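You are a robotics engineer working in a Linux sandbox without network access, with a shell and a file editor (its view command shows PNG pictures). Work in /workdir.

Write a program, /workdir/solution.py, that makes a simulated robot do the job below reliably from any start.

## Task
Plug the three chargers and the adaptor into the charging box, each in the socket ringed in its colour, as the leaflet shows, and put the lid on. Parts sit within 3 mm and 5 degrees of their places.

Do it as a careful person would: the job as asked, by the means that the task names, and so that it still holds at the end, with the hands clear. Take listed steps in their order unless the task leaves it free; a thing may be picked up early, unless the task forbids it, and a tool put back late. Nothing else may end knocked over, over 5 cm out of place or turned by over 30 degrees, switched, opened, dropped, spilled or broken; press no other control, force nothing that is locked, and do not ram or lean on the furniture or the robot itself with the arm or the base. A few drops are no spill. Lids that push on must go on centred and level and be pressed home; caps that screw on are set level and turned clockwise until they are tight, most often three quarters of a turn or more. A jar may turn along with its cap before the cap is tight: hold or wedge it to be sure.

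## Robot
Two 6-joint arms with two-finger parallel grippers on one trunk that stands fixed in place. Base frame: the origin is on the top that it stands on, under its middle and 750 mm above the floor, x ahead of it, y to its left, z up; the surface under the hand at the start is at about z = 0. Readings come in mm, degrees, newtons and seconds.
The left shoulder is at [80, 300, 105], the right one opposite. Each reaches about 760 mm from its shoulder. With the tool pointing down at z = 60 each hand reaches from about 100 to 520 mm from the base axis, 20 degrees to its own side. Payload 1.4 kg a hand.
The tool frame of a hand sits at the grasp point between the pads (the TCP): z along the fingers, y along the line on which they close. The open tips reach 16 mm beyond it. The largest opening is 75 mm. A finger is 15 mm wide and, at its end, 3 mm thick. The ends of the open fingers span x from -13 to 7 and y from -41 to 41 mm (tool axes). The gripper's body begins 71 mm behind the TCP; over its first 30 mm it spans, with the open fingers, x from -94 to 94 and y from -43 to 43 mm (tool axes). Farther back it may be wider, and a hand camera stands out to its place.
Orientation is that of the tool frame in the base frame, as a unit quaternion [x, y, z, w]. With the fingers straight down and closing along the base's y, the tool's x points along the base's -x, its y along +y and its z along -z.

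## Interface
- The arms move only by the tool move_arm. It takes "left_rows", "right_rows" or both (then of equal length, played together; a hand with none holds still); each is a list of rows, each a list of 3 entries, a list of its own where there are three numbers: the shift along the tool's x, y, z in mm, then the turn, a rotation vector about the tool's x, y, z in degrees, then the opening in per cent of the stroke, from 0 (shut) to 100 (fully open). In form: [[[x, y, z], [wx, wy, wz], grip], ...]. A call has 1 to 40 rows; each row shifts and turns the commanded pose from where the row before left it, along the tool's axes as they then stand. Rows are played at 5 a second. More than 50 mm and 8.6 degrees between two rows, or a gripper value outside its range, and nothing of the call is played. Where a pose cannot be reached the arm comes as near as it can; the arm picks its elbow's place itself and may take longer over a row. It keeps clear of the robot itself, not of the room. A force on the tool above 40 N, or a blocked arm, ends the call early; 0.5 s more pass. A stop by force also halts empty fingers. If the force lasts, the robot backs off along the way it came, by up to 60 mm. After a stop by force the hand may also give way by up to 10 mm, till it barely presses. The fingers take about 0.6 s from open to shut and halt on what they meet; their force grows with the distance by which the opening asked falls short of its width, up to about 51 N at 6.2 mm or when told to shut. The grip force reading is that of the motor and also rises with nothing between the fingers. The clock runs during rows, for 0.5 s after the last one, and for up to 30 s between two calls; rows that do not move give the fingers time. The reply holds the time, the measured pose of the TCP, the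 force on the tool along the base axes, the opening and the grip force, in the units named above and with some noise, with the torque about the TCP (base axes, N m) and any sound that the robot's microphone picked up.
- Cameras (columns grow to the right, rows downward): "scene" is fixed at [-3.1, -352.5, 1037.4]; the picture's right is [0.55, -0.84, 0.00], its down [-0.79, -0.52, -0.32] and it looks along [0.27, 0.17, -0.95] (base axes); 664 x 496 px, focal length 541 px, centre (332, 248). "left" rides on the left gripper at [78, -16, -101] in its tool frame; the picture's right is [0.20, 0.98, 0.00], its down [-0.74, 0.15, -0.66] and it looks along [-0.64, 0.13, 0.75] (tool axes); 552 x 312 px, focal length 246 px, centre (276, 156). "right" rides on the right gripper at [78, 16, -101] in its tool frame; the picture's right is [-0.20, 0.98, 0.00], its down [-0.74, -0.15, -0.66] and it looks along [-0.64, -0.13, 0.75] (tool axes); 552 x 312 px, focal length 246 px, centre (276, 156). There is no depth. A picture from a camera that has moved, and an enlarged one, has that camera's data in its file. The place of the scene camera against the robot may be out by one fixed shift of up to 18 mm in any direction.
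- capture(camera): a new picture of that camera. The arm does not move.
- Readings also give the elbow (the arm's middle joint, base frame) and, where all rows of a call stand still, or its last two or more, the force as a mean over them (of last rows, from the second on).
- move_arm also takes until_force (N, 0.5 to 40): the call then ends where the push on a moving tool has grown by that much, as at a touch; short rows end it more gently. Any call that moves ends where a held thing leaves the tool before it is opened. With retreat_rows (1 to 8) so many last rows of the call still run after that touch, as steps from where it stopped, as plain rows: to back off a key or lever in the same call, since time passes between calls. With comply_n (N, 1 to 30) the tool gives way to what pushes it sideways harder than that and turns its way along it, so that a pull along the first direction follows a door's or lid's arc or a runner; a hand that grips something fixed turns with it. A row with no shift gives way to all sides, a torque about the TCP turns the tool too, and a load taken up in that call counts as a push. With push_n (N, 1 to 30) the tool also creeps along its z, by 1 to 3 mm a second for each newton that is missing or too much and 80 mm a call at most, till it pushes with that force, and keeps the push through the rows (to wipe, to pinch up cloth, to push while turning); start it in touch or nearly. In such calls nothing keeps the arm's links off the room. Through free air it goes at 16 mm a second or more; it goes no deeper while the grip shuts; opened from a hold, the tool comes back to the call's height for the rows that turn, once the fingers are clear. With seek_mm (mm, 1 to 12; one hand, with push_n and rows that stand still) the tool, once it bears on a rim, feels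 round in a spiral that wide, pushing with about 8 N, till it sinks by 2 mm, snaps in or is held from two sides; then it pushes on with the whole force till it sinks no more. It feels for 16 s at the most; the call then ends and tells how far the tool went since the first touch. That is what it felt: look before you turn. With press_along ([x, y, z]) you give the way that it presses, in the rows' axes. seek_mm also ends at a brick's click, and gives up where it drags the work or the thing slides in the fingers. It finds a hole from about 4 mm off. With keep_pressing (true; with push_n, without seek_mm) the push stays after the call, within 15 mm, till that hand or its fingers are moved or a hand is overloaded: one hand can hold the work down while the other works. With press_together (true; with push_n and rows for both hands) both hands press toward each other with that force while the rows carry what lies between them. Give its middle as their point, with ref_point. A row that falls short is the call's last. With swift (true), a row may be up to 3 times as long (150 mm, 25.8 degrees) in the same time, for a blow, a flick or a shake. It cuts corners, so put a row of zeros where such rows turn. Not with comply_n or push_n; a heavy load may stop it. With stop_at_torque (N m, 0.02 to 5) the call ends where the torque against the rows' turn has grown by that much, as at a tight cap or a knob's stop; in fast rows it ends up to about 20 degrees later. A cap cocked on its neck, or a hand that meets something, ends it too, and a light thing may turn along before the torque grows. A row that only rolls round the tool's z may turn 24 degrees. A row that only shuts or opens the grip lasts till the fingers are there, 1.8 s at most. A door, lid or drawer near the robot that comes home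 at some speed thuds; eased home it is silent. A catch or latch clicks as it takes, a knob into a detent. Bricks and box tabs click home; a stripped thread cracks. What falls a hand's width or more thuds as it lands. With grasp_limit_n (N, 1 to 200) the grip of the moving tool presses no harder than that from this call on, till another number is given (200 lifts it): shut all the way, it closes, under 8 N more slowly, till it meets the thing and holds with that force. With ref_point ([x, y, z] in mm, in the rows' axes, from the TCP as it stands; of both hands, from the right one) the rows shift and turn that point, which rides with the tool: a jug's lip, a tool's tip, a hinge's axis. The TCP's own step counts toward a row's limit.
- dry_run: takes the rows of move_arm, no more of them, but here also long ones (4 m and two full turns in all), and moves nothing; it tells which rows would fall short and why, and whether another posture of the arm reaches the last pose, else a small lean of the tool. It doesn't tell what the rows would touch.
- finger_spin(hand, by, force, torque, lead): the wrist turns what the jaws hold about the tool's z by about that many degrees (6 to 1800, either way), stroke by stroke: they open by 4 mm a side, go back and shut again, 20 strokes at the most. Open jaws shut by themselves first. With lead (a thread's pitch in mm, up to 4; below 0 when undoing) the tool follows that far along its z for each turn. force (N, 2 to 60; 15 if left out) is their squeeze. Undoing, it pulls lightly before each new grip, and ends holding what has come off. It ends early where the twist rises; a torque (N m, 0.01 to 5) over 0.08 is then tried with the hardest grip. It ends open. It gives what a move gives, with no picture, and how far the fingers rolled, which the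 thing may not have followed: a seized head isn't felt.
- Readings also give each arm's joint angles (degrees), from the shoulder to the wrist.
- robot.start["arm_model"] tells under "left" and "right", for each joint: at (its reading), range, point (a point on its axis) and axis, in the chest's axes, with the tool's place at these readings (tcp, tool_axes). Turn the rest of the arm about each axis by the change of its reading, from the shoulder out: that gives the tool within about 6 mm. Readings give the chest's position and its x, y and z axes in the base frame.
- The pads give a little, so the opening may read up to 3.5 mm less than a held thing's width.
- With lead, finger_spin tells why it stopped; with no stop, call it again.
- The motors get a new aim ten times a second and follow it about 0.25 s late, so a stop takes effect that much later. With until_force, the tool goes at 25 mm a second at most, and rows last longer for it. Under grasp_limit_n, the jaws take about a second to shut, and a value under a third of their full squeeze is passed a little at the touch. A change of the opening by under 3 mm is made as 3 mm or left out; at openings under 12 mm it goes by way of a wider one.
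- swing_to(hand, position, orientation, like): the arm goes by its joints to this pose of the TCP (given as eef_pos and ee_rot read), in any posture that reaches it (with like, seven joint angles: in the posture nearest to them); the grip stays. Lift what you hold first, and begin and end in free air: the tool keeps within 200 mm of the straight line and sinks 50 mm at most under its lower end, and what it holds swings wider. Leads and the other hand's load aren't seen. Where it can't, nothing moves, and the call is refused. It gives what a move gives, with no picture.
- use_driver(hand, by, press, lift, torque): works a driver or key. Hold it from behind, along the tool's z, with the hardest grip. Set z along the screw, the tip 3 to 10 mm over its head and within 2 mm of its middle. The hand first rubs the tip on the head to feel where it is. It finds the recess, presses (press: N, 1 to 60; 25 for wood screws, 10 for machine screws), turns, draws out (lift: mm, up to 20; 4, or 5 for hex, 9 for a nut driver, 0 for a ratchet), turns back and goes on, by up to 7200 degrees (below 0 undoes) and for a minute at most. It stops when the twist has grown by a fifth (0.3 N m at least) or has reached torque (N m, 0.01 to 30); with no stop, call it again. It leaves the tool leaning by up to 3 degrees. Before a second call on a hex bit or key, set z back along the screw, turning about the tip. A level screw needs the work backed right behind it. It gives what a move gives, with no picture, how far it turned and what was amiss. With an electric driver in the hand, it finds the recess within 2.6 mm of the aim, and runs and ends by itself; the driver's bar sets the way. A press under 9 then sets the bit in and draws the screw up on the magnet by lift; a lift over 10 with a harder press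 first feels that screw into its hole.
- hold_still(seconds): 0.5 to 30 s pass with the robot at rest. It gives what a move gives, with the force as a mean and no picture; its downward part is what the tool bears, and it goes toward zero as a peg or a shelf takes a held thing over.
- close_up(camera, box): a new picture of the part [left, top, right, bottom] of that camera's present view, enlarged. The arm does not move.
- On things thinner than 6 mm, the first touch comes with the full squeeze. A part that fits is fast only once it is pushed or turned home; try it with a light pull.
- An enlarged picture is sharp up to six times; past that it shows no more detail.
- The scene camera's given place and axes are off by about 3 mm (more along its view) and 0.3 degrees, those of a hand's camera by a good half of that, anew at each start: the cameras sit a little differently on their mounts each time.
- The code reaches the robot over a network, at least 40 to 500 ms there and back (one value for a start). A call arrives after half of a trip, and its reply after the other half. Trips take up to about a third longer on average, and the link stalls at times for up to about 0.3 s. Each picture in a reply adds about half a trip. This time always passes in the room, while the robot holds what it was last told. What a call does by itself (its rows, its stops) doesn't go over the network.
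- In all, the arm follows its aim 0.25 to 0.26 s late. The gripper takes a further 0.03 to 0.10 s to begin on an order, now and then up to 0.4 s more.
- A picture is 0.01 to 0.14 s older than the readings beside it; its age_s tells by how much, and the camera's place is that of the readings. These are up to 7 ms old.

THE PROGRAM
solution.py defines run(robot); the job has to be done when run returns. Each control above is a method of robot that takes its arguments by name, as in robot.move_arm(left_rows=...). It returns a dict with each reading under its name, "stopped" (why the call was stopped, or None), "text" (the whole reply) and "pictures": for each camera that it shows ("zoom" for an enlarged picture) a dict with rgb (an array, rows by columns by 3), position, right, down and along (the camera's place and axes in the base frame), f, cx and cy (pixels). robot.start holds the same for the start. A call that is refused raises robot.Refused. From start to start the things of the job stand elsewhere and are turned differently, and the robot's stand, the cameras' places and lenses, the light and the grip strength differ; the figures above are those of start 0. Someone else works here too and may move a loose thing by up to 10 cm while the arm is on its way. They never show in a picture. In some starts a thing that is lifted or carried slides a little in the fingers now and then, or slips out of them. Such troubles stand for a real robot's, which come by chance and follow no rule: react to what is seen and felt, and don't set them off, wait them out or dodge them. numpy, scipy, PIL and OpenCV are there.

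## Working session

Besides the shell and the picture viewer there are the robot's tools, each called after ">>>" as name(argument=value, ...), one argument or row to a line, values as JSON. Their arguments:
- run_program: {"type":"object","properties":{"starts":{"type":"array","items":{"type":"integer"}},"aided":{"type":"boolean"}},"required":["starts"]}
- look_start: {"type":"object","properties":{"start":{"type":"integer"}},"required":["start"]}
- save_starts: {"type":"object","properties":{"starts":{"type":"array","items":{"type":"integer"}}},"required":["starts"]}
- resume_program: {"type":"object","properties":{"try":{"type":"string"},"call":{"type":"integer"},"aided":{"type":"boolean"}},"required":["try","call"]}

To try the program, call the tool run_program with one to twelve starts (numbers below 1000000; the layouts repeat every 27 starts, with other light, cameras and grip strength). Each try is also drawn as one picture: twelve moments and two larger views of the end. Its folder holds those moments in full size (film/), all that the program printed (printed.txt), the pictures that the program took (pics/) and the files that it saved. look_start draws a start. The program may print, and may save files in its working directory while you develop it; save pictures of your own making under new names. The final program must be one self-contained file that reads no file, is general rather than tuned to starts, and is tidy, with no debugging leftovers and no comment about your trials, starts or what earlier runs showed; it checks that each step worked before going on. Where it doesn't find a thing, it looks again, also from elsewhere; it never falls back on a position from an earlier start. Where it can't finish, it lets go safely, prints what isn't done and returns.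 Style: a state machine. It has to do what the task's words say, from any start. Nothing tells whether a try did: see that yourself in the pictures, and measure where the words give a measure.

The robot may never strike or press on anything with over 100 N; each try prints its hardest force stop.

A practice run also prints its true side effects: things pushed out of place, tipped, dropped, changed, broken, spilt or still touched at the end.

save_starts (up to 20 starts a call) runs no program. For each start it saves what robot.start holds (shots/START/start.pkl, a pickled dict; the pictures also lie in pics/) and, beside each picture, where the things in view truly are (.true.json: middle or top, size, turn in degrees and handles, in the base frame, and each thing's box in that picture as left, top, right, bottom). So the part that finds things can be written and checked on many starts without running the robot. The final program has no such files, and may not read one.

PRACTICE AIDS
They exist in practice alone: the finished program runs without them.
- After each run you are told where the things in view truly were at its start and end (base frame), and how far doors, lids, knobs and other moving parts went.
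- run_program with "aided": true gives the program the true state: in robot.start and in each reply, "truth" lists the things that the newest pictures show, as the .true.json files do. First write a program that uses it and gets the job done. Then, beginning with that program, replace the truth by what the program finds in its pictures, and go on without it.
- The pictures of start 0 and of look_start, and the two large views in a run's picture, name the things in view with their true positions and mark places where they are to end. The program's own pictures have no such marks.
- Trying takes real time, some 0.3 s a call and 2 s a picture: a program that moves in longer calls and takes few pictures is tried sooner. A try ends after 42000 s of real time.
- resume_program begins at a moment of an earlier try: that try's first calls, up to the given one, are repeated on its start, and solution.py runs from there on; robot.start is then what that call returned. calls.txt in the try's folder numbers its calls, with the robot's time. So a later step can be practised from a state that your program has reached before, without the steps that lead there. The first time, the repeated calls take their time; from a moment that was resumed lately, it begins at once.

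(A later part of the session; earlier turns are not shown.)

```bash
cd /workdir; cat src/10_geometry.py src/30_kinematics.py src/35_things.py
```

```text
"""Plug three chargers and an adaptor into the charging box and put the lid on.

A lying plug cannot be pushed into a socket with the grasp that lifts it, so it
is stood in the slot of the charger holder and taken again from above.  The
joint readings are too coarse for the pin holes: every grasp and insertion is
aimed by fitting the things' edges in the hand camera's pictures.

Lengths are in mm, poses are 4 x 4 matrices in the base frame.
"""
import collections
import itertools
import math
import re

import cv2
import numpy as np
from scipy import ndimage
from scipy.optimize import least_squares
from scipy.spatial import ConvexHull
from scipy.spatial.transform import Rotation


class Setback(Exception):
    """A step did not work out; the state machine decides what comes next."""


class Blocked(Setback):
    """An arm has met something where the way was thought to be free."""


# ---------------------------------------------------------------- geometry

def pose(rotation=None, position=(0, 0, 0)):
    out = np.eye(4)
    if rotation is not None:
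        out[:3, :3] = rotation
    out[:3, 3] = position
    return out


def shift(x=0.0, y=0.0, z=0.0):
    return pose(None, (x, y, z))


def spin(axis, radians):
    """Turns about coordinate axis 0, 1 or 2, for one angle or an array of them."""
    radians = np.asarray(radians, float)
    out = np.tile(np.eye(4), radians.shape + (1, 1))
    i, j = (axis + 1) % 3, (axis + 2) % 3
    out[..., i, i] = out[..., j, j] = np.cos(radians)
    out[..., j, i] = np.sin(radians)
    out[..., i, j] = -np.sin(radians)
    return out


def turn(axis, degrees):
    return spin("xyz".index(axis), np.radians(degrees))


def inverse(a):
    return np.linalg.inv(a)


def carry(a, points):
    """Points (n, 3) moved by one pose or by a stack of poses."""
    moved = np.asarray(points, float) @ np.swapaxes(a[..., :3, :3], -1, -2)
    return moved + (a[:3, 3] if a.ndim == 2 else a[..., None, :3, 3])


def unit(v):
    v = np.asarray(v, float)
    return v / np.maximum(np.linalg.norm(v, axis=-1, keepdims=True), 1e-9)


def nudged(a, step):
    """The pose shifted by step[:3] and turned about its origin by step[3:]."""
    return pose(cv2.Rodrigues(np.asarray(step[3:], float))[0] @ a[:3, :3], a[:3, 3] + step[:3])


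def offset(a, b):
    """The step for which nudged(a, step) is b."""
    return np.r_[b[:3, 3] - a[:3, 3], Rotation.from_matrix(b[:3, :3] @ a[:3, :3].T).as_rotvec()]


def gap(a, b):
    """Distance and angle (degrees) between two poses."""
    step = offset(a, b)
    return np.linalg.norm(step[:3]), math.degrees(np.linalg.norm(step[3:]))


def heading(a):
    return math.degrees(math.atan2(a[1, 0], a[0, 0]))


def standing(x, y, yaw=0.0, z=0.0):
    return shift(x, y, z) @ turn("z", yaw)


def covered(planes, eye, points, skin):
    """Which points a convex body (rows of normal and offset, shrunk by skin) hides from the eye."""
    rate = (points - eye) @ planes[:, :3].T
    at = -(planes[:, :3] @ eye + planes[:, 3] + skin) / np.where(np.abs(rate) < 1e-9, 1e-9, rate)
    enter, leave = np.where(rate < 0, at, -np.inf).max(1), np.where(rate >= 0, at, np.inf).min(1)
    return (enter < leave) & (enter < 1) & (leave > 0)


class Block:
    """A cuboid with rounded edges; paint names its colour."""

    def __init__(self, low, high, radius=0.0, paint=None, frame=None):
        low, high = np.array(low, float), np.array(high, float)
        self.half = (high - low) / 2
        self.radius, self.paint = radius, paint
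        self.frame = (np.eye(4) if frame is None else frame) @ pose(None, (low + high) / 2)

    def at(self, frame):
        return Block(-self.half, self.half, self.radius, self.paint, frame @ self.frame)

    def corners(self):
        return carry(self.frame, self.half * list(itertools.product((-1, 1), repeat=3)))

    def distance(self, points):
        over = np.abs((points - self.frame[:3, 3]) @ self.frame[:3, :3]) - self.half + self.radius
        return np.linalg.norm(np.maximum(over, 0), axis=-1) + np.minimum(over.max(-1), 0) - self.radius

    def hides(self, eye, points, skin):
        normals = np.vstack([self.frame[:3, :3].T, -self.frame[:3, :3].T])
        planes = np.c_[normals, -normals @ self.frame[:3, 3] - np.tile(self.half, 2)]
        return covered(planes, eye, points, skin)

    def edges(self, eye, spacing):
        """Rows of point, direction, outward normal and weight along the edges that face the eye."""
        eye, core = carry(inverse(self.frame), eye), self.half - self.radius
        rows = [np.empty((0, 10))]
        for axis, a, b in itertools.product(range(3), (-1, 1), (-1, 1)):
            pair, signs = [(axis + 1) % 3, (axis + 2) % 3], np.array([a, b])
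            ray = signs * core[pair] - eye[pair]
            facing = signs * ray < 0
            length = core[axis] - 0.7
            if length < 1 or not facing.any() or (facing.all() and not core[pair].any()):
                continue
            outward = unit(signs if facing.all() else (-ray[1], ray[0]))
            outward = outward * np.sign(outward @ signs)
            edge = np.zeros((int(math.sqrt(60 * length) / spacing) + 2, 10))
            edge[:, axis], edge[:, 3 + axis] = np.linspace(-length, length, len(edge)), 1
            edge[:, pair], edge[:, 6 + np.array(pair)] = signs * core[pair] + self.radius * outward, outward
            edge[:, 9] = 0.4 if facing.all() else 1.0
            rows.append(edge)
        rows, axes = np.vstack(rows), self.frame[:3, :3].T
        return np.c_[carry(self.frame, rows[:, :3]), rows[:, 3:6] @ axes, rows[:, 6:9] @ axes, rows[:, 9]]

    def patches(self, eye, spacing):
        """Points spread over the faces that look toward the eye."""
        eye, inner = carry(inverse(self.frame), eye), np.maximum(self.half - 3, 0)
        points = [np.empty((0, 3))]
        for axis in np.flatnonzero(np.abs(eye) - self.half > 0.25 * np.linalg.norm(eye)):
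            ticks = [np.linspace(-h, h, int(2 * h / spacing) + 2) for h in inner]
            ticks[axis] = [math.copysign(self.half[axis], eye[axis])]
            points.append(list(itertools.product(*ticks)))
        return carry(self.frame, np.vstack(points))


class Post(Block):
    """An upright cylinder."""

    def __init__(self, foot, radius, height):
        super().__init__((-radius, -radius, 0), (radius, radius, height), frame=foot)

    def distance(self, points):
        local = points - self.frame[:3, 3]
        over = np.stack([np.hypot(local[..., 0], local[..., 1]), np.abs(local[..., 2])], -1) - self.half[1:]
        return np.linalg.norm(np.maximum(over, 0), axis=-1) + np.minimum(over.max(-1), 0)


# ---------------------------------------------------------------- an arm's shape

BASES = {"left": np.array([60.0, 300.0, 0.0]), "right": np.array([60.0, -300.0, 0.0])}
SHOULDER, UPPER_ARM, FOREARM, WRIST = (20.0, 105.0), 264.0, (245.0, 60.0), 74.0
FLANGE = turn("y", 90) @ shift(44.0, 0, 166.3)
JOINT_LIMITS = np.radians([[-140, 140], [-80, 110], [-66, 85], [-88, 88], [-72, 72], [-118, 118]])
STIFFNESS = np.array([80, 80, 80, 10, 10, 10]) * 1e3  # of the joints, N mm a radian
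STROKE = 75.0
FINGER_BACK = ([-75, -56, -50, -32, 16], [-96, -96, -75, -48, -6])  # tool z, x of the slanted edge
FINGER_THICKNESS = ([-75, -52, -12, 16], [21, 21, 7, 3])
FINGER_FRONT, FINGER_TIP = 7.0, 16.0


def camera_mount(side):
    s = 1 if side == "right" else -1
    axes = [[-0.203 * s, 0.9792, 0], [-0.7385, -0.153 * s, -0.6567], [-0.643, -0.1333 * s, 0.7542]]
    return pose(Rotation.from_matrix(np.array(axes).T).as_matrix(), (77.8, 16.05 * s, -101.35))


def link_frames(q):
    """Frames of upper arm, forearm, wrist and tool over the arm's base, for joints (..., 6)."""
    q = np.moveaxis(np.asarray(q, float), -1, 0)
    upper = spin(2, q[0]) @ shift(SHOULDER[0], 0, SHOULDER[1]) @ spin(1, q[1])
    fore = upper @ shift(z=UPPER_ARM) @ spin(1, q[2])
    wrist = fore @ shift(FOREARM[0], 0, FOREARM[1]) @ spin(1, q[3])
    return upper, fore, wrist, wrist @ shift(WRIST) @ spin(2, q[4]) @ spin(0, q[5]) @ FLANGE


def solve_joints(tool):
    """Joints for tool poses (..., 4, 4) over the arm's base; NaN beyond its length."""
    hub = tool @ inverse(FLANGE)
    yaw = np.arctan2(hub[..., 1, 3], hub[..., 0, 3])
    hub = spin(2, -yaw) @ hub
    pitch = np.arctan2(-hub[..., 2, 0], hub[..., 0, 0])
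    out = hub[..., 0, 3] - SHOULDER[0] - WRIST * np.cos(pitch)
    up = hub[..., 2, 3] - SHOULDER[1] + WRIST * np.sin(pitch)
    span = np.hypot(out, up)
    cosine = (UPPER_ARM ** 2 + span ** 2 - math.hypot(*FOREARM) ** 2) / (2 * UPPER_ARM * span)
    lean = np.arctan2(out, up) - np.arccos(np.where(np.abs(cosine) <= 1, cosine, np.nan))
    slope = np.arctan2(UPPER_ARM * np.cos(lean) - up, out - UPPER_ARM * np.sin(lean))
    slope = slope + math.atan2(FOREARM[1], FOREARM[0])
    return np.stack([yaw, lean, slope - lean, pitch - slope,
                     np.arcsin(np.clip(hub[..., 1, 0], -1, 1)),
                     np.arctan2(-hub[..., 1, 2], hub[..., 1, 1])], -1)


def joint_margin(q):
    """Degrees to the nearest joint limit; negative where the joints cannot be had."""
    margin = np.minimum(q - JOINT_LIMITS[:, 0], JOINT_LIMITS[:, 1] - q).min(-1)
    return np.degrees(np.nan_to_num(margin, nan=-1.0))


def push_lead(q, point):
    """How far joints (..., 6) must be led for each newton that a point of the tool bears straight down.

    The joints are springs of unlike stiffness: a command that merely lies deeper would tip the tool.
    """
    nearby = np.asarray(q)[..., None, :] + 1e-4 * np.vstack([np.zeros(6), np.eye(6)])
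    heights = link_frames(nearby)[3][..., 2, :] @ np.r_[point, 1]
    return (heights[..., :1] - heights[..., 1:]) / 1e-4 / STIFFNESS


def in_rows(corners):
    """A path of joint readings cut into rows, with a short rest at each corner."""
    rows = []
    for a, b in zip(corners[:-1], corners[1:]):
        tools = link_frames(np.linspace(a, b, 9))[3]
        distance, angle = np.max([gap(s, t) for s, t in zip(tools[:-1], tools[1:])], 0) * 8
        count = math.ceil(max(distance / 35, angle / 7.5, 1e-6))
        rows += list(np.linspace(a, b, count + 1)[1:]) + [b] * (count > 1)
    return np.array(rows + [corners[-1]])


def hand_balls(side, opening):
    """Balls (x, y, z, radius) that fill the hand, swollen by the doubt about its turn."""
    balls = []
    for z in (14, 9, 3, -4, -12, -21, -31, -42, -54, -64):
        radius = np.interp(z, *FINGER_THICKNESS) / 2
        low, high = np.interp(z, *FINGER_BACK) + radius, FINGER_FRONT - radius
        for x in np.linspace(low, high, int((high - low) / (3 + radius)) + 2):
            balls += [(x, s * (opening / 2 + radius), z, radius) for s in (-1, 1)]
    balls += [(x, y, -80, 17) for x in np.linspace(-82, -7, 4) for y in (-30, -10, 10, 30)]
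    balls += [(-44, 0, -110, 31), (-44, 0, -140, 31), (-44, 0, -170, 36), (-86, 0, -104, 16)]
    lens = np.array([88, 18 if side == "right" else -18, -112])
    balls += [(*((1 - t) * np.array([-15, 0, -126]) + t * lens), 7) for t in np.linspace(0.15, 0.8, 6)]
    balls = np.array(balls + [(*lens, 17)], float)
    balls[:, 3] += 0.025 * np.linalg.norm(balls[:, :3], axis=1)
    return balls


LINK_BALLS = (np.array([(0, 0, z, 42) for z in np.linspace(40, UPPER_ARM, 6)]),
              np.array([(x, 0, FOREARM[1], 38) for x in np.linspace(45, FOREARM[0], 6)]),
              np.array([(40, 0, 20, 42), (68, 0, 44, 44)]))


def leave_to_go(side, q):
    """By how many mm the robot, which keeps a hand off its own body, allows joint readings (..., 6)."""
    balls = [(x, s * y, z, radius) for s in (-1, 1)
             for x, y, z, radius in ((-8, 34, -19, 47), (-4, 51, -64, 43), (-55, 29, -63, 64))]
    balls = np.array(balls + [(83, 18 if side == "right" else -18, -118, 44)], float)
    upper, _, _, tool = link_frames(q)
    centres = carry(tool, balls[:, :3]) + BASES[side]
    body = [Block(base - (11, 79, 100), base + (11, 79, 54)) for base in BASES.values()] + [Post(np.eye(4), 10, 900)]
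    distances = [block.distance(centres) for block in body]
    distances.append(Post(np.eye(4), 18.5, UPPER_ARM).distance(carry(inverse(upper) @ tool, balls[:, :3])))
    return (np.min(distances, 0) - balls[:, 3]).min(-1)


def finger_outlines(opening, margin=1.5):
    """Corner points of convex pieces that cover the fingers and the palm in a picture."""
    pieces = []
    for s in (-1, 1):
        for levels in ((FINGER_TIP + margin, -12), (-12, -32, -52, -75)):
            pieces.append(np.array([
                (x, s * (opening / 2 + y), z) for z in levels
                for x in (FINGER_FRONT + margin, np.interp(z, *FINGER_BACK) - margin)
                for y in (-margin, np.interp(z, *FINGER_THICKNESS) + margin)]))
    return pieces + [Block((-96, -60, -75), (FINGER_FRONT, 60, -62)).corners()]


# ---------------------------------------------------------------- the things

PIN_LENGTH, PIN_SPACING, PIN_RADIUS = 19.0, 19.0, 2.0
BOX_HEIGHT, STRIP_TOP, RAIL_TOP = 82.0, 34.5, 27.0
RING_RADII, HOLE_RADIUS = (16.2, 21.0), 3.0
LID_LIP, LID_TOP, HANDLE_TOP, HANDLE_WIDTH = 6.0, 10.0, 35.0, 12.0
SOCKETS = {"blue": 88.0, "black": 36.0, "pink": -16.0, "grey": -68.0}  # in the leaflet's order


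class Thing:
    """A rigid thing made of blocks; pose is None until it has been seen.

    Its marks are flat rings: (middle, inner radius, outer radius, paint).
    """

    def __init__(self, name, blocks, spacing, marks=()):
        self.name, self.blocks, self.spacing, self.marks = name, blocks, spacing, marks
        self.pose = self.last_pose = self.first_pose = None
        self.middle = np.zeros(3)
        self.not_at = []  # places where something else was taken for it
        self.hunches = []  # merits and places of fits too weak to count
        self.merit = 0.0  # of the best fit at its present place

    def centre(self):
        return carry(self.pose, self.middle)

    def corners(self, at=None):
        return np.vstack([block.corners() for block in self.solids(at)])

    def solids(self, at=None):
        return [block.at(self.pose if at is None else at) for block in self.blocks]

    def surface(self, spacing=9.0):
        """Points along the blocks' edges, to test the thing when it is carried."""
        points = []
        for block in self.blocks:
            ticks = [np.linspace(-h, h, max(2, int(2 * h / spacing) + 1)) for h in block.half]
            grid = np.array(list(itertools.product(*ticks)))
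            points.append(carry(block.frame, grid[(np.abs(grid) >= block.half - 1e-6).sum(1) >= 2]))
        return np.vstack(points)


class Plug(Thing):
    """Origin between the pins' roots, x along the pair of pins, pins along -z."""

    def __init__(self, name, width, depth, height, overhang=0.0):
        size, middle = np.array([width, depth, height]), np.array([-overhang, 0, height / 2])
        pins = [Block((x - PIN_RADIUS, -PIN_RADIUS, -PIN_LENGTH), (x + PIN_RADIUS, PIN_RADIUS, 0), PIN_RADIUS)
                for x in (-PIN_SPACING / 2, PIN_SPACING / 2)]
        super().__init__(name, [Block(middle - size / 2, middle + size / 2, 3.0, name)] + pins, 2.0)
        self.size, self.middle, self.symmetric = size, middle, overhang == 0
        self.end_for_end = shift(-2 * overhang) @ turn("z", 180)  # leaves its body as it is
        self.trust = 0.0  # in which end has the pins

    def resting(self, face, x, y, yaw, floor=0.0):
        """Its pose with a face of LIES on a level floor and its body's middle over x, y."""
        turned = turn("z", yaw) @ LIES[face]
        height = floor + np.abs(turned[2, :3]) @ self.size / 2
        return shift(x, y, height) @ turned @ pose(None, -self.middle)

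    def face(self):
        return max(LIES, key=lambda name: LIES[name][2, :3] @ self.pose[2, :3])


LIES = {"back": turn("x", 90), "front": turn("x", -90), "left": turn("y", -90),
        "right": turn("y", 90), "top": turn("x", 180), "bottom": np.eye(4)}


def make_plugs():
    return [Plug("blue", 34, 26, 34), Plug("black", 40, 34, 42),
            Plug("pink", 36, 28, 38), Plug("grey", 66, 40, 36, overhang=16.0)]


def make_box():
    """Origin under its middle, y along the row of sockets toward the blue one."""
    walls = [Block((x, -130, 0), (x + 3, 130, BOX_HEIGHT), 0.5) for x in (-55, 52)]
    walls += [Block((-52, y, 0), (52, y + 3, BOX_HEIGHT), 0.5) for y in (-130, 127)]
    marks = [((0, y, STRIP_TOP), *RING_RADII, name) for name, y in SOCKETS.items()]
    marks += [((0, y + s * PIN_SPACING / 2, STRIP_TOP), 0, HOLE_RADIUS, None)
              for y in SOCKETS.values() for s in (-1, 1)]
    return Thing("box", walls + [Block((-25.5, -102, 0), (25.5, 118, STRIP_TOP), 1.0, "white")], 4.5, marks)


def make_holder():
    """Origin under its middle, x along the slot."""
    rails = [Block((-140, y, 4), (140, y + 20, RAIL_TOP), 0.5, "brown") for y in (-24.25, 4.25)]
    return Thing("holder", rails + [Block((-140, -30, 0), (140, 30, 4), 0.5)], 3.5)


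def make_lid():
    """Origin under its middle, x along its length."""
    return Thing("lid", [
        Block((-131, -56, LID_LIP), (131, 56, LID_TOP), 0.5, "pale"),
        Block((-45, -HANDLE_WIDTH / 2, LID_TOP), (45, HANDLE_WIDTH / 2, HANDLE_TOP), 2.0, "brown")], 3.0)


def make_feet():
    """The plates that the arms stand on."""
    return Thing("feet", [Block((x - 36, y - 100, 0), (x + 36, y + 100, 4), 0.5) for x, y, _ in BASES.values()], 3.0)
```

```bash
cd /workdir; cat src/40_arm.py
```

```text
# ---------------------------------------------------------------- moving an arm

class Arm:
    """One arm: its calibrated kinematics, what it holds, and its moves."""

    # Doubt about the joints' zeros, the base's place and lean, and the camera's place.
    DOUBT = np.r_[np.radians([2.0] * 6), 10, 10, 4, np.radians([0.4, 0.4, 0.05]), 1.2, 1.2, 1.2]

    def __init__(self, link, side):
        self.link, self.side = link, side
        self.errors, self.sightings = np.zeros(len(self.DOUBT)), []
        self.opening = STROKE
        self.held = None
        self.gripped = self.in_hand = None  # the held thing's pose as it was taken, and as last seen
        self.home = self.upright(50 if side == "left" else -20)
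        self.aimed = self.joints()  # the command, as joint readings

    @staticmethod
    def upright(yaw):
        """Joint readings with the hand drawn in, high over the table."""
        return np.radians([yaw, -10, 8, 85, 0, 0])

    def reading(self, name):
        return self.link.readings[f"{self.side}_{name}"]

    def width(self):
        return float(self.reading("width"))

    def joints(self):
        read = pose(Rotation.from_quat(self.reading("ee_rot")).as_matrix(), self.reading("eef_pos"))
        return solve_joints(pose(None, -BASES[self.side]) @ read)

    def base(self, errors=None):
        return nudged(pose(None, BASES[self.side]), (self.errors if errors is None else errors)[6:12])

    def mount(self, errors=None):
        return pose(None, (self.errors if errors is None else errors)[12:]) @ camera_mount(self.side)

    def tool(self, q=None, errors=None):
        """Where the tool truly is at these joint readings."""
        errors = self.errors if errors is None else errors
        return self.base(errors) @ link_frames((self.joints() if q is None else q) + errors[:6])[3]

    def solve(self, tool):
        return solve_joints(inverse(self.base()) @ tool) - self.errors[:6]

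    def forget(self):
        self.errors, self.sightings = np.zeros(len(self.DOUBT)), []

    def calibrate(self, camera):
        """Refit the arm's errors, given where its camera truly is now."""
        self.sightings.append((self.joints(), camera))
        q = np.array([joints for joints, _ in self.sightings])
        seen = np.array([where for _, where in self.sightings])

        def misfit(scaled):
            errors = scaled * self.DOUBT
            tools, true = self.tool(q, errors), seen @ inverse(self.mount(errors))
            turns = Rotation.from_matrix(true[:, :3, :3] @ np.swapaxes(tools[:, :3, :3], 1, 2))
            misses = np.c_[(true - tools)[:, :3, 3] / 1.0, np.degrees(turns.as_rotvec()) / 0.3]
            return np.r_[(misses / (1 + misses ** 2 / 9) ** 0.25).ravel(), scaled]

        self.errors = least_squares(misfit, self.errors / self.DOUBT).x * self.DOUBT

    def balls(self, q, opening):
        """Centres (n, m, 3) and radii (m) of the balls of hand and links; the links come last."""
        *links, tool = [self.base() @ frame for frame in link_frames(np.atleast_2d(q) + self.errors[:6])]
        parts = [(tool, hand_balls(self.side, opening))] + list(zip(links[::-1], LINK_BALLS[::-1]))
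        return (np.concatenate([carry(frame, balls[:, :3]) for frame, balls in parts], 1),
                np.concatenate([balls[:, 3] for _, balls in parts]))

    def load(self):
        """Points on what the hand holds, in the tool's frame, or None."""
        return None if self.held is None else carry(self.in_hand, self.held.surface())

    def grip_value(self):
        return float(np.clip(100 * self.opening / STROKE, 0, 100))

    def rows(self, path):
        """A path of joint readings as steps of the tool from the present command."""
        tools = link_frames(np.vstack([self.aimed, path]))[3]
        steps = inverse(tools[:-1]) @ tools[1:]
        turns = np.degrees(Rotation.from_matrix(steps[:, :3, :3]).as_rotvec())
        return [[step[:3, 3].round(3).tolist(), twist.round(3).tolist(), self.grip_value()]
                for step, twist in zip(steps, turns)]

    def play(self, path, **options):
        """Command a path of joint readings, one row each; returns why it stopped early, or None."""
        rows = self.rows(path)
        for first in range(0, len(rows), 40):
            stopped = self.link.move(self.side, rows[first:first + 40], **options)
            self.aimed = self.joints() if stopped else path[:first + 40][-1]
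            if stopped:
                return stopped
        return None

    def go(self, path):
        """Move through free air along a path that begins where the arm is."""
        stopped = self.play(np.vstack([in_rows([self.aimed, self.joints()])[:-1], path]))
        self.aimed = self.joints()
        if stopped:
            raise (Setback if "left the tool" in stopped else Blocked)(f"the {self.side} arm was {stopped}")

    def set_opening(self, opening):
        self.opening = min(opening, STROKE)
        self.play([self.aimed] * 3)

    def line(self, goal, pace=20.0, **options):
        """Move the command straight on by as much as the tool lacks of a pose, by pace mm a row."""
        distance, angle = gap(self.tool(), goal)
        count = math.ceil(max(distance / pace, angle / 6, 1))
        start, step = self.tool(self.aimed), offset(self.tool(), goal)
        path = self.solve(np.array([nudged(start, step * k / count) for k in range(1, count + 1)]))
        if joint_margin(path[-1]) < -4 or np.isnan(path).any():
            raise Setback(f"the {self.side} arm cannot reach its aim")
        stopped = self.play(np.vstack([path, path[-1]]), **options)
        if gap(self.tool(self.aimed), self.tool())[0] > 16 and np.linalg.norm(self.reading("wrist_force")) < 4:
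            self.aimed = self.joints()  # the robot has cut the command short
        return stopped

    def settle(self, goal, within=1.0, tries=4, pace=20.0):
        """Move to a pose and make up for the joints' friction, which is worst in height."""
        for _ in range(tries):
            miss = offset(self.tool(), goal)
            if np.linalg.norm(miss * (1, 1, 0.4, 40, 40, 60)) < within:
                break
            stopped = self.line(goal, pace)
            if stopped:
                raise Setback(f"the {self.side} arm was stopped: {stopped}")
        if gap(self.tool(), goal)[0] > 9:
            raise Setback(f"the {self.side} arm stays short of its aim")

    def sink(self, goal):
        """Go down to a pose; returns whether the tool got near it without meeting anything."""
        for _ in range(2):
            if self.line(goal, 5, until_force=14):
                return False
            if self.tool()[2, 3] < goal[2, 3] + 11:
                return True
            if self.push() > 5:
                return False
        return False

    def margin(self, q):
        """How far joint readings lie inside what the arm can and may do, in degrees or mm."""
        return np.minimum(joint_margin(q), leave_to_go(self.side, np.nan_to_num(q)))

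    def headroom(self, tool, most, least):
        """How far, between these heights, the tool can rise straight from a pose."""
        heights = np.linspace(most, min(most, least), 10)
        fine = self.margin(self.solve(np.array([shift(z=height) @ tool for height in heights]))) > 0.5
        return heights[fine.argmax() if fine.any() else -1]

    def allows(self, goals):
        """Ask the robot to which of these joint readings it would go."""
        lead_in = np.linspace(self.aimed, goals[0], 7)[1:-1]
        return self.link.in_reach(self.side, self.rows(np.vstack([lead_in, goals])))[len(lead_in):]

    def steer(self, q, rows):
        """Move the command evenly to joint readings, whether or not the tool can follow."""
        rows = max(rows, len(in_rows([self.aimed, q])))
        return self.play(np.vstack([np.linspace(self.aimed, q, rows + 1)[1:], q, q]))

    def relax(self):
        """Take back what was commanded beyond where the tool has got to."""
        self.steer(self.joints(), 2)

    def push(self):
        """The force with which the tool bears down."""
        return float(self.reading("wrist_force")[2])


class Link:
    """The calls to the robot, its newest readings, and what it has heard."""

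    def __init__(self, robot):
        self.robot, self.sounds = robot, ""
        self.readings = {name: value for name, value in robot.start.items() if name != "pictures"}

    def move(self, side, rows, **options):
        try:
            reply = self.robot.move_arm(**{f"{side}_rows": rows}, **options)
        except self.robot.Refused as refusal:
            raise Setback(f"a move was refused: {refusal}") from None
        self.readings.update(reply)
        self.sounds += "".join(line for line in reply["text"].splitlines() if line.startswith("heard"))
        return reply["stopped"]

    def in_reach(self, side, rows):
        """For each row, whether the robot would get there."""
        try:
            short = re.search(r"short: row ([\d, ]+)", self.robot.dry_run(**{f"{side}_rows": rows})["text"])
        except self.robot.Refused as refusal:
            raise Setback(f"a dry run was refused: {refusal}") from None
        numbers = re.findall(r"\d+", short[1]) if short else []
        return np.array([str(k + 1) not in numbers for k in range(len(rows))])

    def picture(self, camera, box=None):
        if box is None:
            return self.robot.capture(camera=camera)["pictures"][camera]
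        return self.robot.close_up(camera=camera, box=box)["pictures"]["zoom"]
```

```bash
cd /workdir; cat src/60_planning.py
```

```text
# ---------------------------------------------------------------- free space

# The arms' feet and shoulders, and the scene camera's pole.
FIXTURES = make_feet().blocks + [Post(pose(None, base), 48, 140) for base in BASES.values()] + [
    Post(np.eye(4), 51, 55), Post(np.eye(4), 35, 105), Block((-300, -24, 0), (20, 24, 900))]
CLUTTER = 35.0  # the height of things that are no part of the job


class World:
    """What is known of the table, and how much room an arm has over it."""

    def __init__(self, arms):
        self.arms = arms
        self.box, self.holder, self.lid = make_box(), make_holder(), make_lid()
        self.plugs = make_plugs()
        self.table = TableMap()
        self.chance = np.random.default_rng(0)
        self.shunned = []  # arms, poses of their tools that have not worked, and what these cost from now on

    def things(self, without=()):
        return [thing for thing in [self.box, self.holder, self.lid] + self.plugs
                if thing.pose is not None and thing not in without
                and all(thing is not arm.held for arm in self.arms.values())]

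    def solids(self, without=()):
        blocks = [block for thing in self.things(without) for block in thing.solids()]
        if self.box.pose is not None:
            cord = self.box.pose @ standing(55, -108, -30)
            blocks += [Block((0, -12, 0), (length, 12, height), frame=cord) for length, height in ((45, 20), (300, 6))]
        return blocks + FIXTURES

    def over_box(self, point):
        return self.box.pose is not None and bool((np.abs(carry(inverse(self.box.pose), point)[:2]) < (50, 125)).all())

    def astray(self, thing, place):
        """How far a place lies from the box, the holder and where a thing was last."""
        poses = [where for where in (self.box.pose, self.holder.pose, thing.last_pose) if where is not None]
        return min((np.linalg.norm(where[:2, 3] - place) for where in poses), default=0.0)

    def in_holder(self, thing):
        return isinstance(thing, Plug) and thing.face() == "bottom" and not self.over_box(thing.centre())

    def seats(self, thing):
        """The poses in which a plug or the lid may end."""
        if thing is self.lid:
            return [self.box.pose @ standing(0, 0, yaw, BOX_HEIGHT - LID_LIP) for yaw in (90, -90)]
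        yaws = (90, -90) if thing.symmetric else (90,)
        return [self.box.pose @ standing(0, SOCKETS[thing.name], yaw, STRIP_TOP) for yaw in yaws]

    def socket_under(self, thing):
        """The seat of a plug whose pins already stand in their holes, or None."""
        for seat in self.seats(thing) if isinstance(thing, Plug) else ():
            step = offset(seat, thing.pose)
            if np.linalg.norm(step[:2]) < 5 and step[2] < PIN_LENGTH - 3 and gap(seat, thing.pose)[1] < 10:
                return seat
        return None

    def plugged_in(self, plug, seat):
        """From now on the plug is part of the box."""
        self.box.blocks.append(plug.blocks[0].at(seat))
        self.plugs.remove(plug)

    def distance(self, points, radii, solids):
        """Room (n) that rows of balls (n, m, 3) have from the solids, the leaflet and the walls."""
        room = (self.table.room(points) - radii).min(1)
        low, high = (points - radii[:, None]).min(1), (points + radii[:, None]).max(1)
        for block in solids:
            corners = block.corners()
            near = ((low < corners.max(0) + 40) & (high > corners.min(0) - 40)).all(1)
            if near.any():
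                room[near] = np.minimum(room[near], (block.distance(points[near]) - radii).min(1))
        return np.minimum(room, 40.0)

    def room_for(self, thing, where, without=()):
        """Room that a thing would have in a pose."""
        points = carry(where, thing.surface())[None]
        return self.distance(points, np.zeros(points.shape[1]), self.solids([thing, *without]))[0]

    def room(self, arm, q, opening, without=(), load=None):
        """Room from the things and height over the table at each of the joint readings q."""
        points, radii = arm.balls(q, opening)
        points, radii = points[:, :-len(LINK_BALLS[0])], radii[:-len(LINK_BALLS[0])]
        room = leave_to_go(arm.side, np.atleast_2d(q))
        if load is not None:
            points = np.concatenate([points, carry(arm.tool(np.atleast_2d(q)), load)], 1)
            radii = np.r_[radii, np.zeros(len(load))]
        for other in self.arms.values():
            if other is not arm:
                centres, sizes = other.balls(other.home, STROKE)
                for centre, size in zip(centres[0, sizes > 20], sizes[sizes > 20]):
                    apart = np.linalg.norm(points[:, radii > 15] - centre, axis=-1)
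                    room = np.minimum(room, (apart - radii[radii > 15] - size - 25).min(1))
        room = np.minimum(room, self.distance(points, radii, self.solids(without)))
        return room, (points[..., 2] - radii).min(1)


def raised(world, arm, q, height):
    """Joint readings that lift the tool straight up; it leans and drifts only where it must."""
    ways = np.array(sorted(itertools.product((0, 4, 9, 15), (0, -8, 8), np.arange(-6, 12, 1.5)), key=np.linalg.norm))
    path = [q]
    while (tool := arm.tool(path[-1]))[2, 3] < height - 1:
        outward, rise = spin(2, path[-1][0])[:3, :3], min(15, height - tool[2, 3])
        options = arm.solve(np.array([nudged(tool, np.r_[outward @ (out, aside, rise), outward @ (0, -math.radians(lean), 0)])
                                      for out, aside, lean in ways]))
        fine = arm.margin(options) >= min(2.5, arm.margin(path[-1]))
        options = options[fine]
        if len(options) and not fine[0]:
            room = world.room(arm, np.vstack([path[-1], options]), arm.width(), load=arm.load())[0]
            options = options[room[1:] > min(room[0] - 1, 6)]
        if not len(options):
            break
        path.append(options[0])
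    return path


def route(world, arm, goal, wanted=20.0):
    """Rows to the joint readings `goal` along the lowest path with room to spare."""
    start, load, opening = arm.joints(), arm.load(), arm.width()

    def drawn_in(q, posture):
        return np.r_[q[0], np.radians(posture), q[4:]]

    def candidates():
        yield [start, goal]
        climbs = [np.array(raised(world, arm, q, 240)) for q in (start, goal)]
        ends = [[list(climb[:1 + (arm.tool(climb)[:, 2, 3] < height - 7).sum()]) for climb in climbs]
                for height in (85, 115, 145, 185, 240)]
        for posture, (up, down) in itertools.product((None, (0, 8, 62), (-15, 10, 55), (-35, 25, 50)), ends):
            yield up + ([drawn_in(q, posture) for q in (up[-1], down[-1])] if posture else []) + down[::-1]
        for up, down in ends * 60:
            via = up[-1] + world.chance.uniform(-0.2, 1.2, 6) * (down[-1] - up[-1]) + world.chance.normal(0, 0.2, 6)
            if best_spare < -7 and joint_margin(via) > 3:
                yield up + [via] + down[::-1]

    best, best_spare = None, -np.inf
    for corners in candidates():
        rows = in_rows(corners)
        fine = np.vstack([start, rows])
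        fine = np.vstack([np.linspace(a, b, 4)[:-1] for a, b in zip(fine[:-1], fine[1:])])
        room = np.array(world.room(arm, fine, opening, load=load)) - [[0], [CLUTTER]]
        hand = carry(arm.tool(fine), [(0, 0, 0), (-96, 0, -75), (88, 0, -112)])[..., :2]
        near_ends = np.minimum(*[room[:, [end]] - 1.5 + 0.15 * np.linalg.norm(hand - hand[end], axis=-1).max(1)
                                 for end in (0, -1)])
        spare = (room - np.minimum(near_ends, wanted)).min()
        if spare >= 0:
            return rows
        if spare > best_spare and (room >= np.minimum(near_ends, 3)).all():
            best, best_spare = rows, spare
    if best is None:
        raise Setback(f"no free way for the {arm.side} arm")
    return best


def viewpoints(world, arm, targets, distances, clutter=CLUTTER):
    """Joint readings from which the arm's camera sees the targets over its fingers, and their costs."""
    point, mount = targets.mean(0), arm.mount()
    ray = mount[:3, :3] @ unit((0, -0.3, 1))
    tools = np.array([pose(None, point) @ turn("z", yaw) @ turn("y", 180 + tilt) @ pose(None, -mount[:3, 3] - far * ray)
                      for yaw in range(0, 360, 15) for tilt in range(-30, 41, 10) for far in distances])
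    q = arm.solve(tools)
    tools, q = tools[joint_margin(q) > 3], q[joint_margin(q) > 3]
    if not len(q):
        return q, np.zeros(0)
    room, height = world.room(arm, q, arm.width(), load=arm.load())
    room = np.minimum(room, height - clutter)
    eyes = (tools @ mount)[:, :3, 3]
    slant = np.degrees(np.arccos(unit(eyes - point)[:, 2]))
    blocks = world.solids()
    hidden = [np.any([block.hides(eye, targets, 0.5) for block in blocks], 0).mean() for eye in eyes]
    costs = (slant / 40) ** 2 + 4 * np.array(hidden) + 15 / np.maximum(room, 1)
    safe = room > (15 if arm.sightings else 35)
    return q[safe], costs[safe]


# ---------------------------------------------------------------- grasps and regrasps

class Grasp:
    """The tool's pose in a thing's frame, with the width that the fingers close on.

    A grasp with slack lies askew to the faces and needs that much more width.
    """

    def __init__(self, frame, width, cost=0.0, slack=0.0):
        self.frame, self.width, self.cost, self.slack = frame, width, cost, slack

    def opening(self, spare):
        return min(STROKE, self.width + self.slack + 2 * spare)

    def squared(self, frame):
        """What becomes of a nearby tool pose when the fingers close and centre the thing."""
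        closing = self.frame[:3, 1]
        along = unit(frame[:3, 2] - closing * (frame[:3, 2] @ closing))
        place = frame[:3, 3] + closing * ((self.frame[:3, 3] - frame[:3, 3]) @ closing)
        return pose(np.c_[np.cross(closing, along), closing, along], place)


def plug_grasps(plug, cramped):
    """Grasps across a plug's width or depth, from all round; where it is cramped, also by its edge."""
    grasps = []
    for axis, sign, angle in itertools.product((0, 1), (1, -1), range(-178, 180, 4)):
        closing, sideways = sign * np.eye(3)[axis], np.eye(3)[1 - axis]
        along = math.sin(math.radians(angle)) * sideways - math.cos(math.radians(angle)) * np.eye(3)[2]
        across = np.cross(closing, along)
        middle = plug.middle * (1, 1, 1) if axis == 0 else plug.middle * (0.5, 1, 1)
        inside = plug.size / 2 - 5.0 - 6.5 * np.abs(across)
        places = [(10, 0, 0.0)] + [(3, 0, 0.2), (-1, 0, 0.6)] * (abs(angle) < 32)
        places += [(0, 0, 1.0), (2, -8, 1.5), (2, 8, 1.5)] * cramped
        for depth, aside, cost in places:
            tip = middle + np.clip(depth * along + aside * across, -inside, inside)
            frame = pose(np.c_[across, closing, along], tip - FINGER_TIP * along)
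            grasps.append(Grasp(frame, plug.size[axis], cost))
    return grasps


def skewed(grasps):
    """Grasps that lean or turn off the faces: good only for moving a plug out of a tight place."""
    return [Grasp(grasp.frame @ shift(z=8) @ turn("x", lean) @ turn("z", yaw) @ shift(z=-8), grasp.width,
                  grasp.cost + 2, slack=(abs(lean) + abs(yaw)) / 3)
            for grasp in grasps for lean in (-20, -10, 0, 10, 20) for yaw in (-16, 0, 16) if lean or yaw]


def top_presses(plug):
    """Poses of the shut fingers on a plug's top, over its pins."""
    return [Grasp(shift(z=plug.size[2]) @ turn("z", yaw) @ turn("y", 180 + tilt) @ shift(z=-FINGER_TIP), 0.0)
            for yaw in range(0, 360, 15) for tilt in range(-24, 25, 4)]


def lid_grasps():
    """Grasps across the middle of the lid's handle."""
    tip = shift(z=LID_TOP + 6)
    return [Grasp(tip @ turn("z", yaw) @ turn("y", 180 + tilt) @ shift(z=-FINGER_TIP), HANDLE_WIDTH)
            for yaw in (0, 180) for tilt in range(-36, 37, 4)]


class Station:
    """A pose in which a thing can rest: on the table, in the holder, in its socket or on the box's rim."""

    # The tool's tilt there, above 0 with the camera up; "top" is a plug in its socket, pressed from above.
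    TILTS = {"table": (-63, 52), "holder": (-63, 52), "socket": (-31, 3), "top": (-25, 25), "rim": (-37, 37)}
    PUSHES = {"socket": 42.0, "top": 42.0, "rim": 28.0}  # N, as commanded

    def __init__(self, kind, where, cost=0.0):
        self.kind, self.pose, self.cost = kind, where, cost
        self.final = kind in self.PUSHES


def grasp_costs(world, arm, thing, stations, grasps, leeway=0.0, lowest=1.5):
    """How awkward each grasp is at each station; infinite where it cannot be made.

    Leeway (mm and degrees) is taken off the margins that are kept to the things and the joints' limits.
    The hand stays higher than `lowest` over the table.
    """
    frames = np.array([grasp.frame for grasp in grasps])
    costs = np.full((len(stations), len(grasps)), np.inf)
    widths = np.array([grasp.opening(0) for grasp in grasps])
    square = np.array([not grasp.slack for grasp in grasps])
    batches = itertools.groupby(range(len(stations)), lambda i: (stations[i].kind, i * len(grasps) // 20000))
    for (kind, _), batch in batches:
        rows = np.array(list(batch))
        tools = np.array([stations[i].pose for i in rows])[:, None] @ frames
        tilt = np.degrees(np.arctan2(tools[..., 2, 0], -tools[..., 2, 2]))
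        low, high = Station.TILTS[kind]
        i, j = np.nonzero((np.abs(tools[..., 2, 1]) < 0.45) & (tilt > low) & (tilt < high) & (square | (kind == "table")))
        if not len(i):
            continue
        tools, tilt = tools[i, j], tilt[i, j]
        q = arm.solve(tools)
        above = arm.solve(shift(z=20 if kind == "rim" else 35) @ tools)
        margin = np.minimum(joint_margin(q), arm.margin(above)) + leeway / 2
        for width in np.unique(widths):
            k = np.flatnonzero((margin > 3) & (widths[j] == width))
            if not len(k):
                continue
            opening = min(STROKE, width + (5 if kind == "socket" else 9))
            room, height = world.room(arm, q[k], opening, without=[thing])
            room = room + leeway
            cost = 1 + 3 / np.maximum(room, 0.1) + 2 / (margin[k] - 2) + 1 / np.maximum(height + 1.5 - lowest, 0.1)
            if kind in Station.PUSHES:
                pressed = q[k] + Station.PUSHES[kind] * push_lead(q[k], (0, 0, 20))
                cost += np.clip((4 - arm.margin(pressed)) / 4, 0, 6)
            if kind == "socket":
                pins_abreast = np.abs(frames[j[k], 0, 1]) > 0.7
                pins_hidden = frames[j[k], 0, 0] * thing.middle[0] > 8
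                cost += np.where(pins_abreast, ((tilt[k] + 14) / 14) ** 2, 1 + ((tilt[k] + 22) / 14) ** 2) + pins_hidden
            else:
                cost += (tilt[k] / (25 if kind in Station.PUSHES else 70)) ** 2
            for shunned_arm, tool, penalty in world.shunned:
                near = np.linalg.norm((tools[k] - tool)[:, :3] * (90, 90, 90, 1), axis=(1, 2)) < 22
                cost += np.where(near & (shunned_arm is arm), penalty, 0)
            costs[rows[i[k]], j[k]] = np.where((room > 1.0) & (height > lowest), cost, np.inf)
    return costs + [grasp.cost for grasp in grasps] + [[station.cost] for station in stations]


class Regrasps:
    """The cheapest chain of grasps and stations that brings a plug or the lid to its seat."""

    # By way of the table, leeway, with skewed grasps, and the cost from which on that is called for.
    EFFORTS = ((False, 0.0, False, 0), (True, 0.0, False, 11), (True, 3.0, False, 19),
               (True, 1.5, True, 30), (True, 5.0, False, np.inf))

    def __init__(self, world, thing, with_table, leeway, askew):
        self.world, self.thing, self.arms, self.leeway = world, thing, list(world.arms.values()), leeway
        if thing is world.lid:
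            self.grasps = lid_grasps()
            self.stations = [Station("rim", seat) for seat in world.seats(thing)]
        else:
            self.grasps = plug_grasps(thing, leeway > 0)
            self.stations = [Station("socket", seat) for seat in world.seats(thing)] + self.holder_stations()
            if askew:
                options = skewed(self.grasps[::3])
                costs = np.min([self.costs_for(arm, [Station("table", thing.pose)], options)[0] for arm in self.arms], 0)
                self.grasps += [options[k] for k in np.argsort(costs)[:80]]
        self.stations += self.table_stations() if with_table else []
        self.costs = np.hstack([self.costs_for(arm, self.stations, self.grasps) for arm in self.arms])
        self.remaining = np.array([0 if station.final else np.inf for station in self.stations])
        for _ in range(4):
            self.onward = (self.costs + self.remaining[:, None]).min(0)
            self.remaining = np.minimum(self.remaining, (self.costs + self.onward).min(1))

    def costs_for(self, arm, stations, grasps):
        return grasp_costs(self.world, arm, self.thing, stations, grasps, self.leeway)

    def holder_stations(self):
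        holder, stations = self.world.holder, []
        if holder.pose is None:
            return []
        for x, yaw in itertools.product(range(-105, 106, 15), (0, 180)):
            where = holder.pose @ standing(x, 0, yaw, RAIL_TOP) @ shift(-self.thing.middle[0])
            if self.world.room_for(self.thing, where, [holder]) > 12:
                stations.append(Station("holder", where, abs(x) / 600))
        return stations

    def table_stations(self):
        """Free places on bare wood, near the way that the thing has to go."""
        world, thing = self.world, self.thing
        spots = world.table.bare_spots(60 if thing is world.lid else 40)
        flat = np.c_[spots, np.full(len(spots), 15.0)][:, None]
        spots = spots[world.distance(flat, np.array([45.0]), world.solids([thing])) > 12]
        toward = world.box if thing is world.lid or world.holder.pose is None else world.holder
        detour = sum(np.linalg.norm(spots - end.pose[:2, 3], axis=1) for end in (thing, toward))
        chosen = []
        for k in np.argsort(detour):
            if len(chosen) < 16 and all(np.linalg.norm(spots[k] - spots[c]) > 65 for c in chosen):
                chosen.append(k)
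        if thing is world.lid:
            rests = [standing(0, 0, yaw) for yaw in range(0, 360, 30)]
        else:
            faces = {"top": ("top", "back", "front"), "bottom": ("back", "front")}.get(thing.face(), (thing.face(),))
            rests = [thing.resting(face, 0, 0, yaw) for face in faces for yaw in range(0, 360, 30)]
        stations = [Station("table", shift(*spots[k]) @ rest, 0.5 + detour[k] / 1000) for k in chosen for rest in rests]
        if thing is world.lid:
            stations = [station for station in stations if world.room_for(thing, station.pose) > 15
                        and world.table.is_bare(carry(station.pose, thing.surface()))]
            stations += [Station("table", thing.first_pose), Station("table", thing.first_pose @ turn("z", 180))]
        return stations

    def first_grasp(self, favourite=None, bias=0.0):
        """Cost, arm and grasp with which to take the thing from where it is."""
        here = [Station("table", self.thing.pose)]
        total = self.onward + np.hstack([self.costs_for(arm, here, self.grasps)[0] + bias * (arm is not favourite)
                                         for arm in self.arms])
        best = int(total.argmin())
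        return total[best], self.arms[best // len(self.grasps)], self.grasps[best % len(self.grasps)]

    def next_station(self, arm, grasp, may_end=True):
        """Cost and station to which the arm best takes the thing that it holds with this grasp."""
        total = grasp_costs(self.world, arm, self.thing, self.stations, [grasp], self.leeway, -6.0)[:, 0] + self.remaining
        total[[station.final and not may_end for station in self.stations]] = np.inf
        best = int(total.argmin())
        return total[best], self.stations[best]
```

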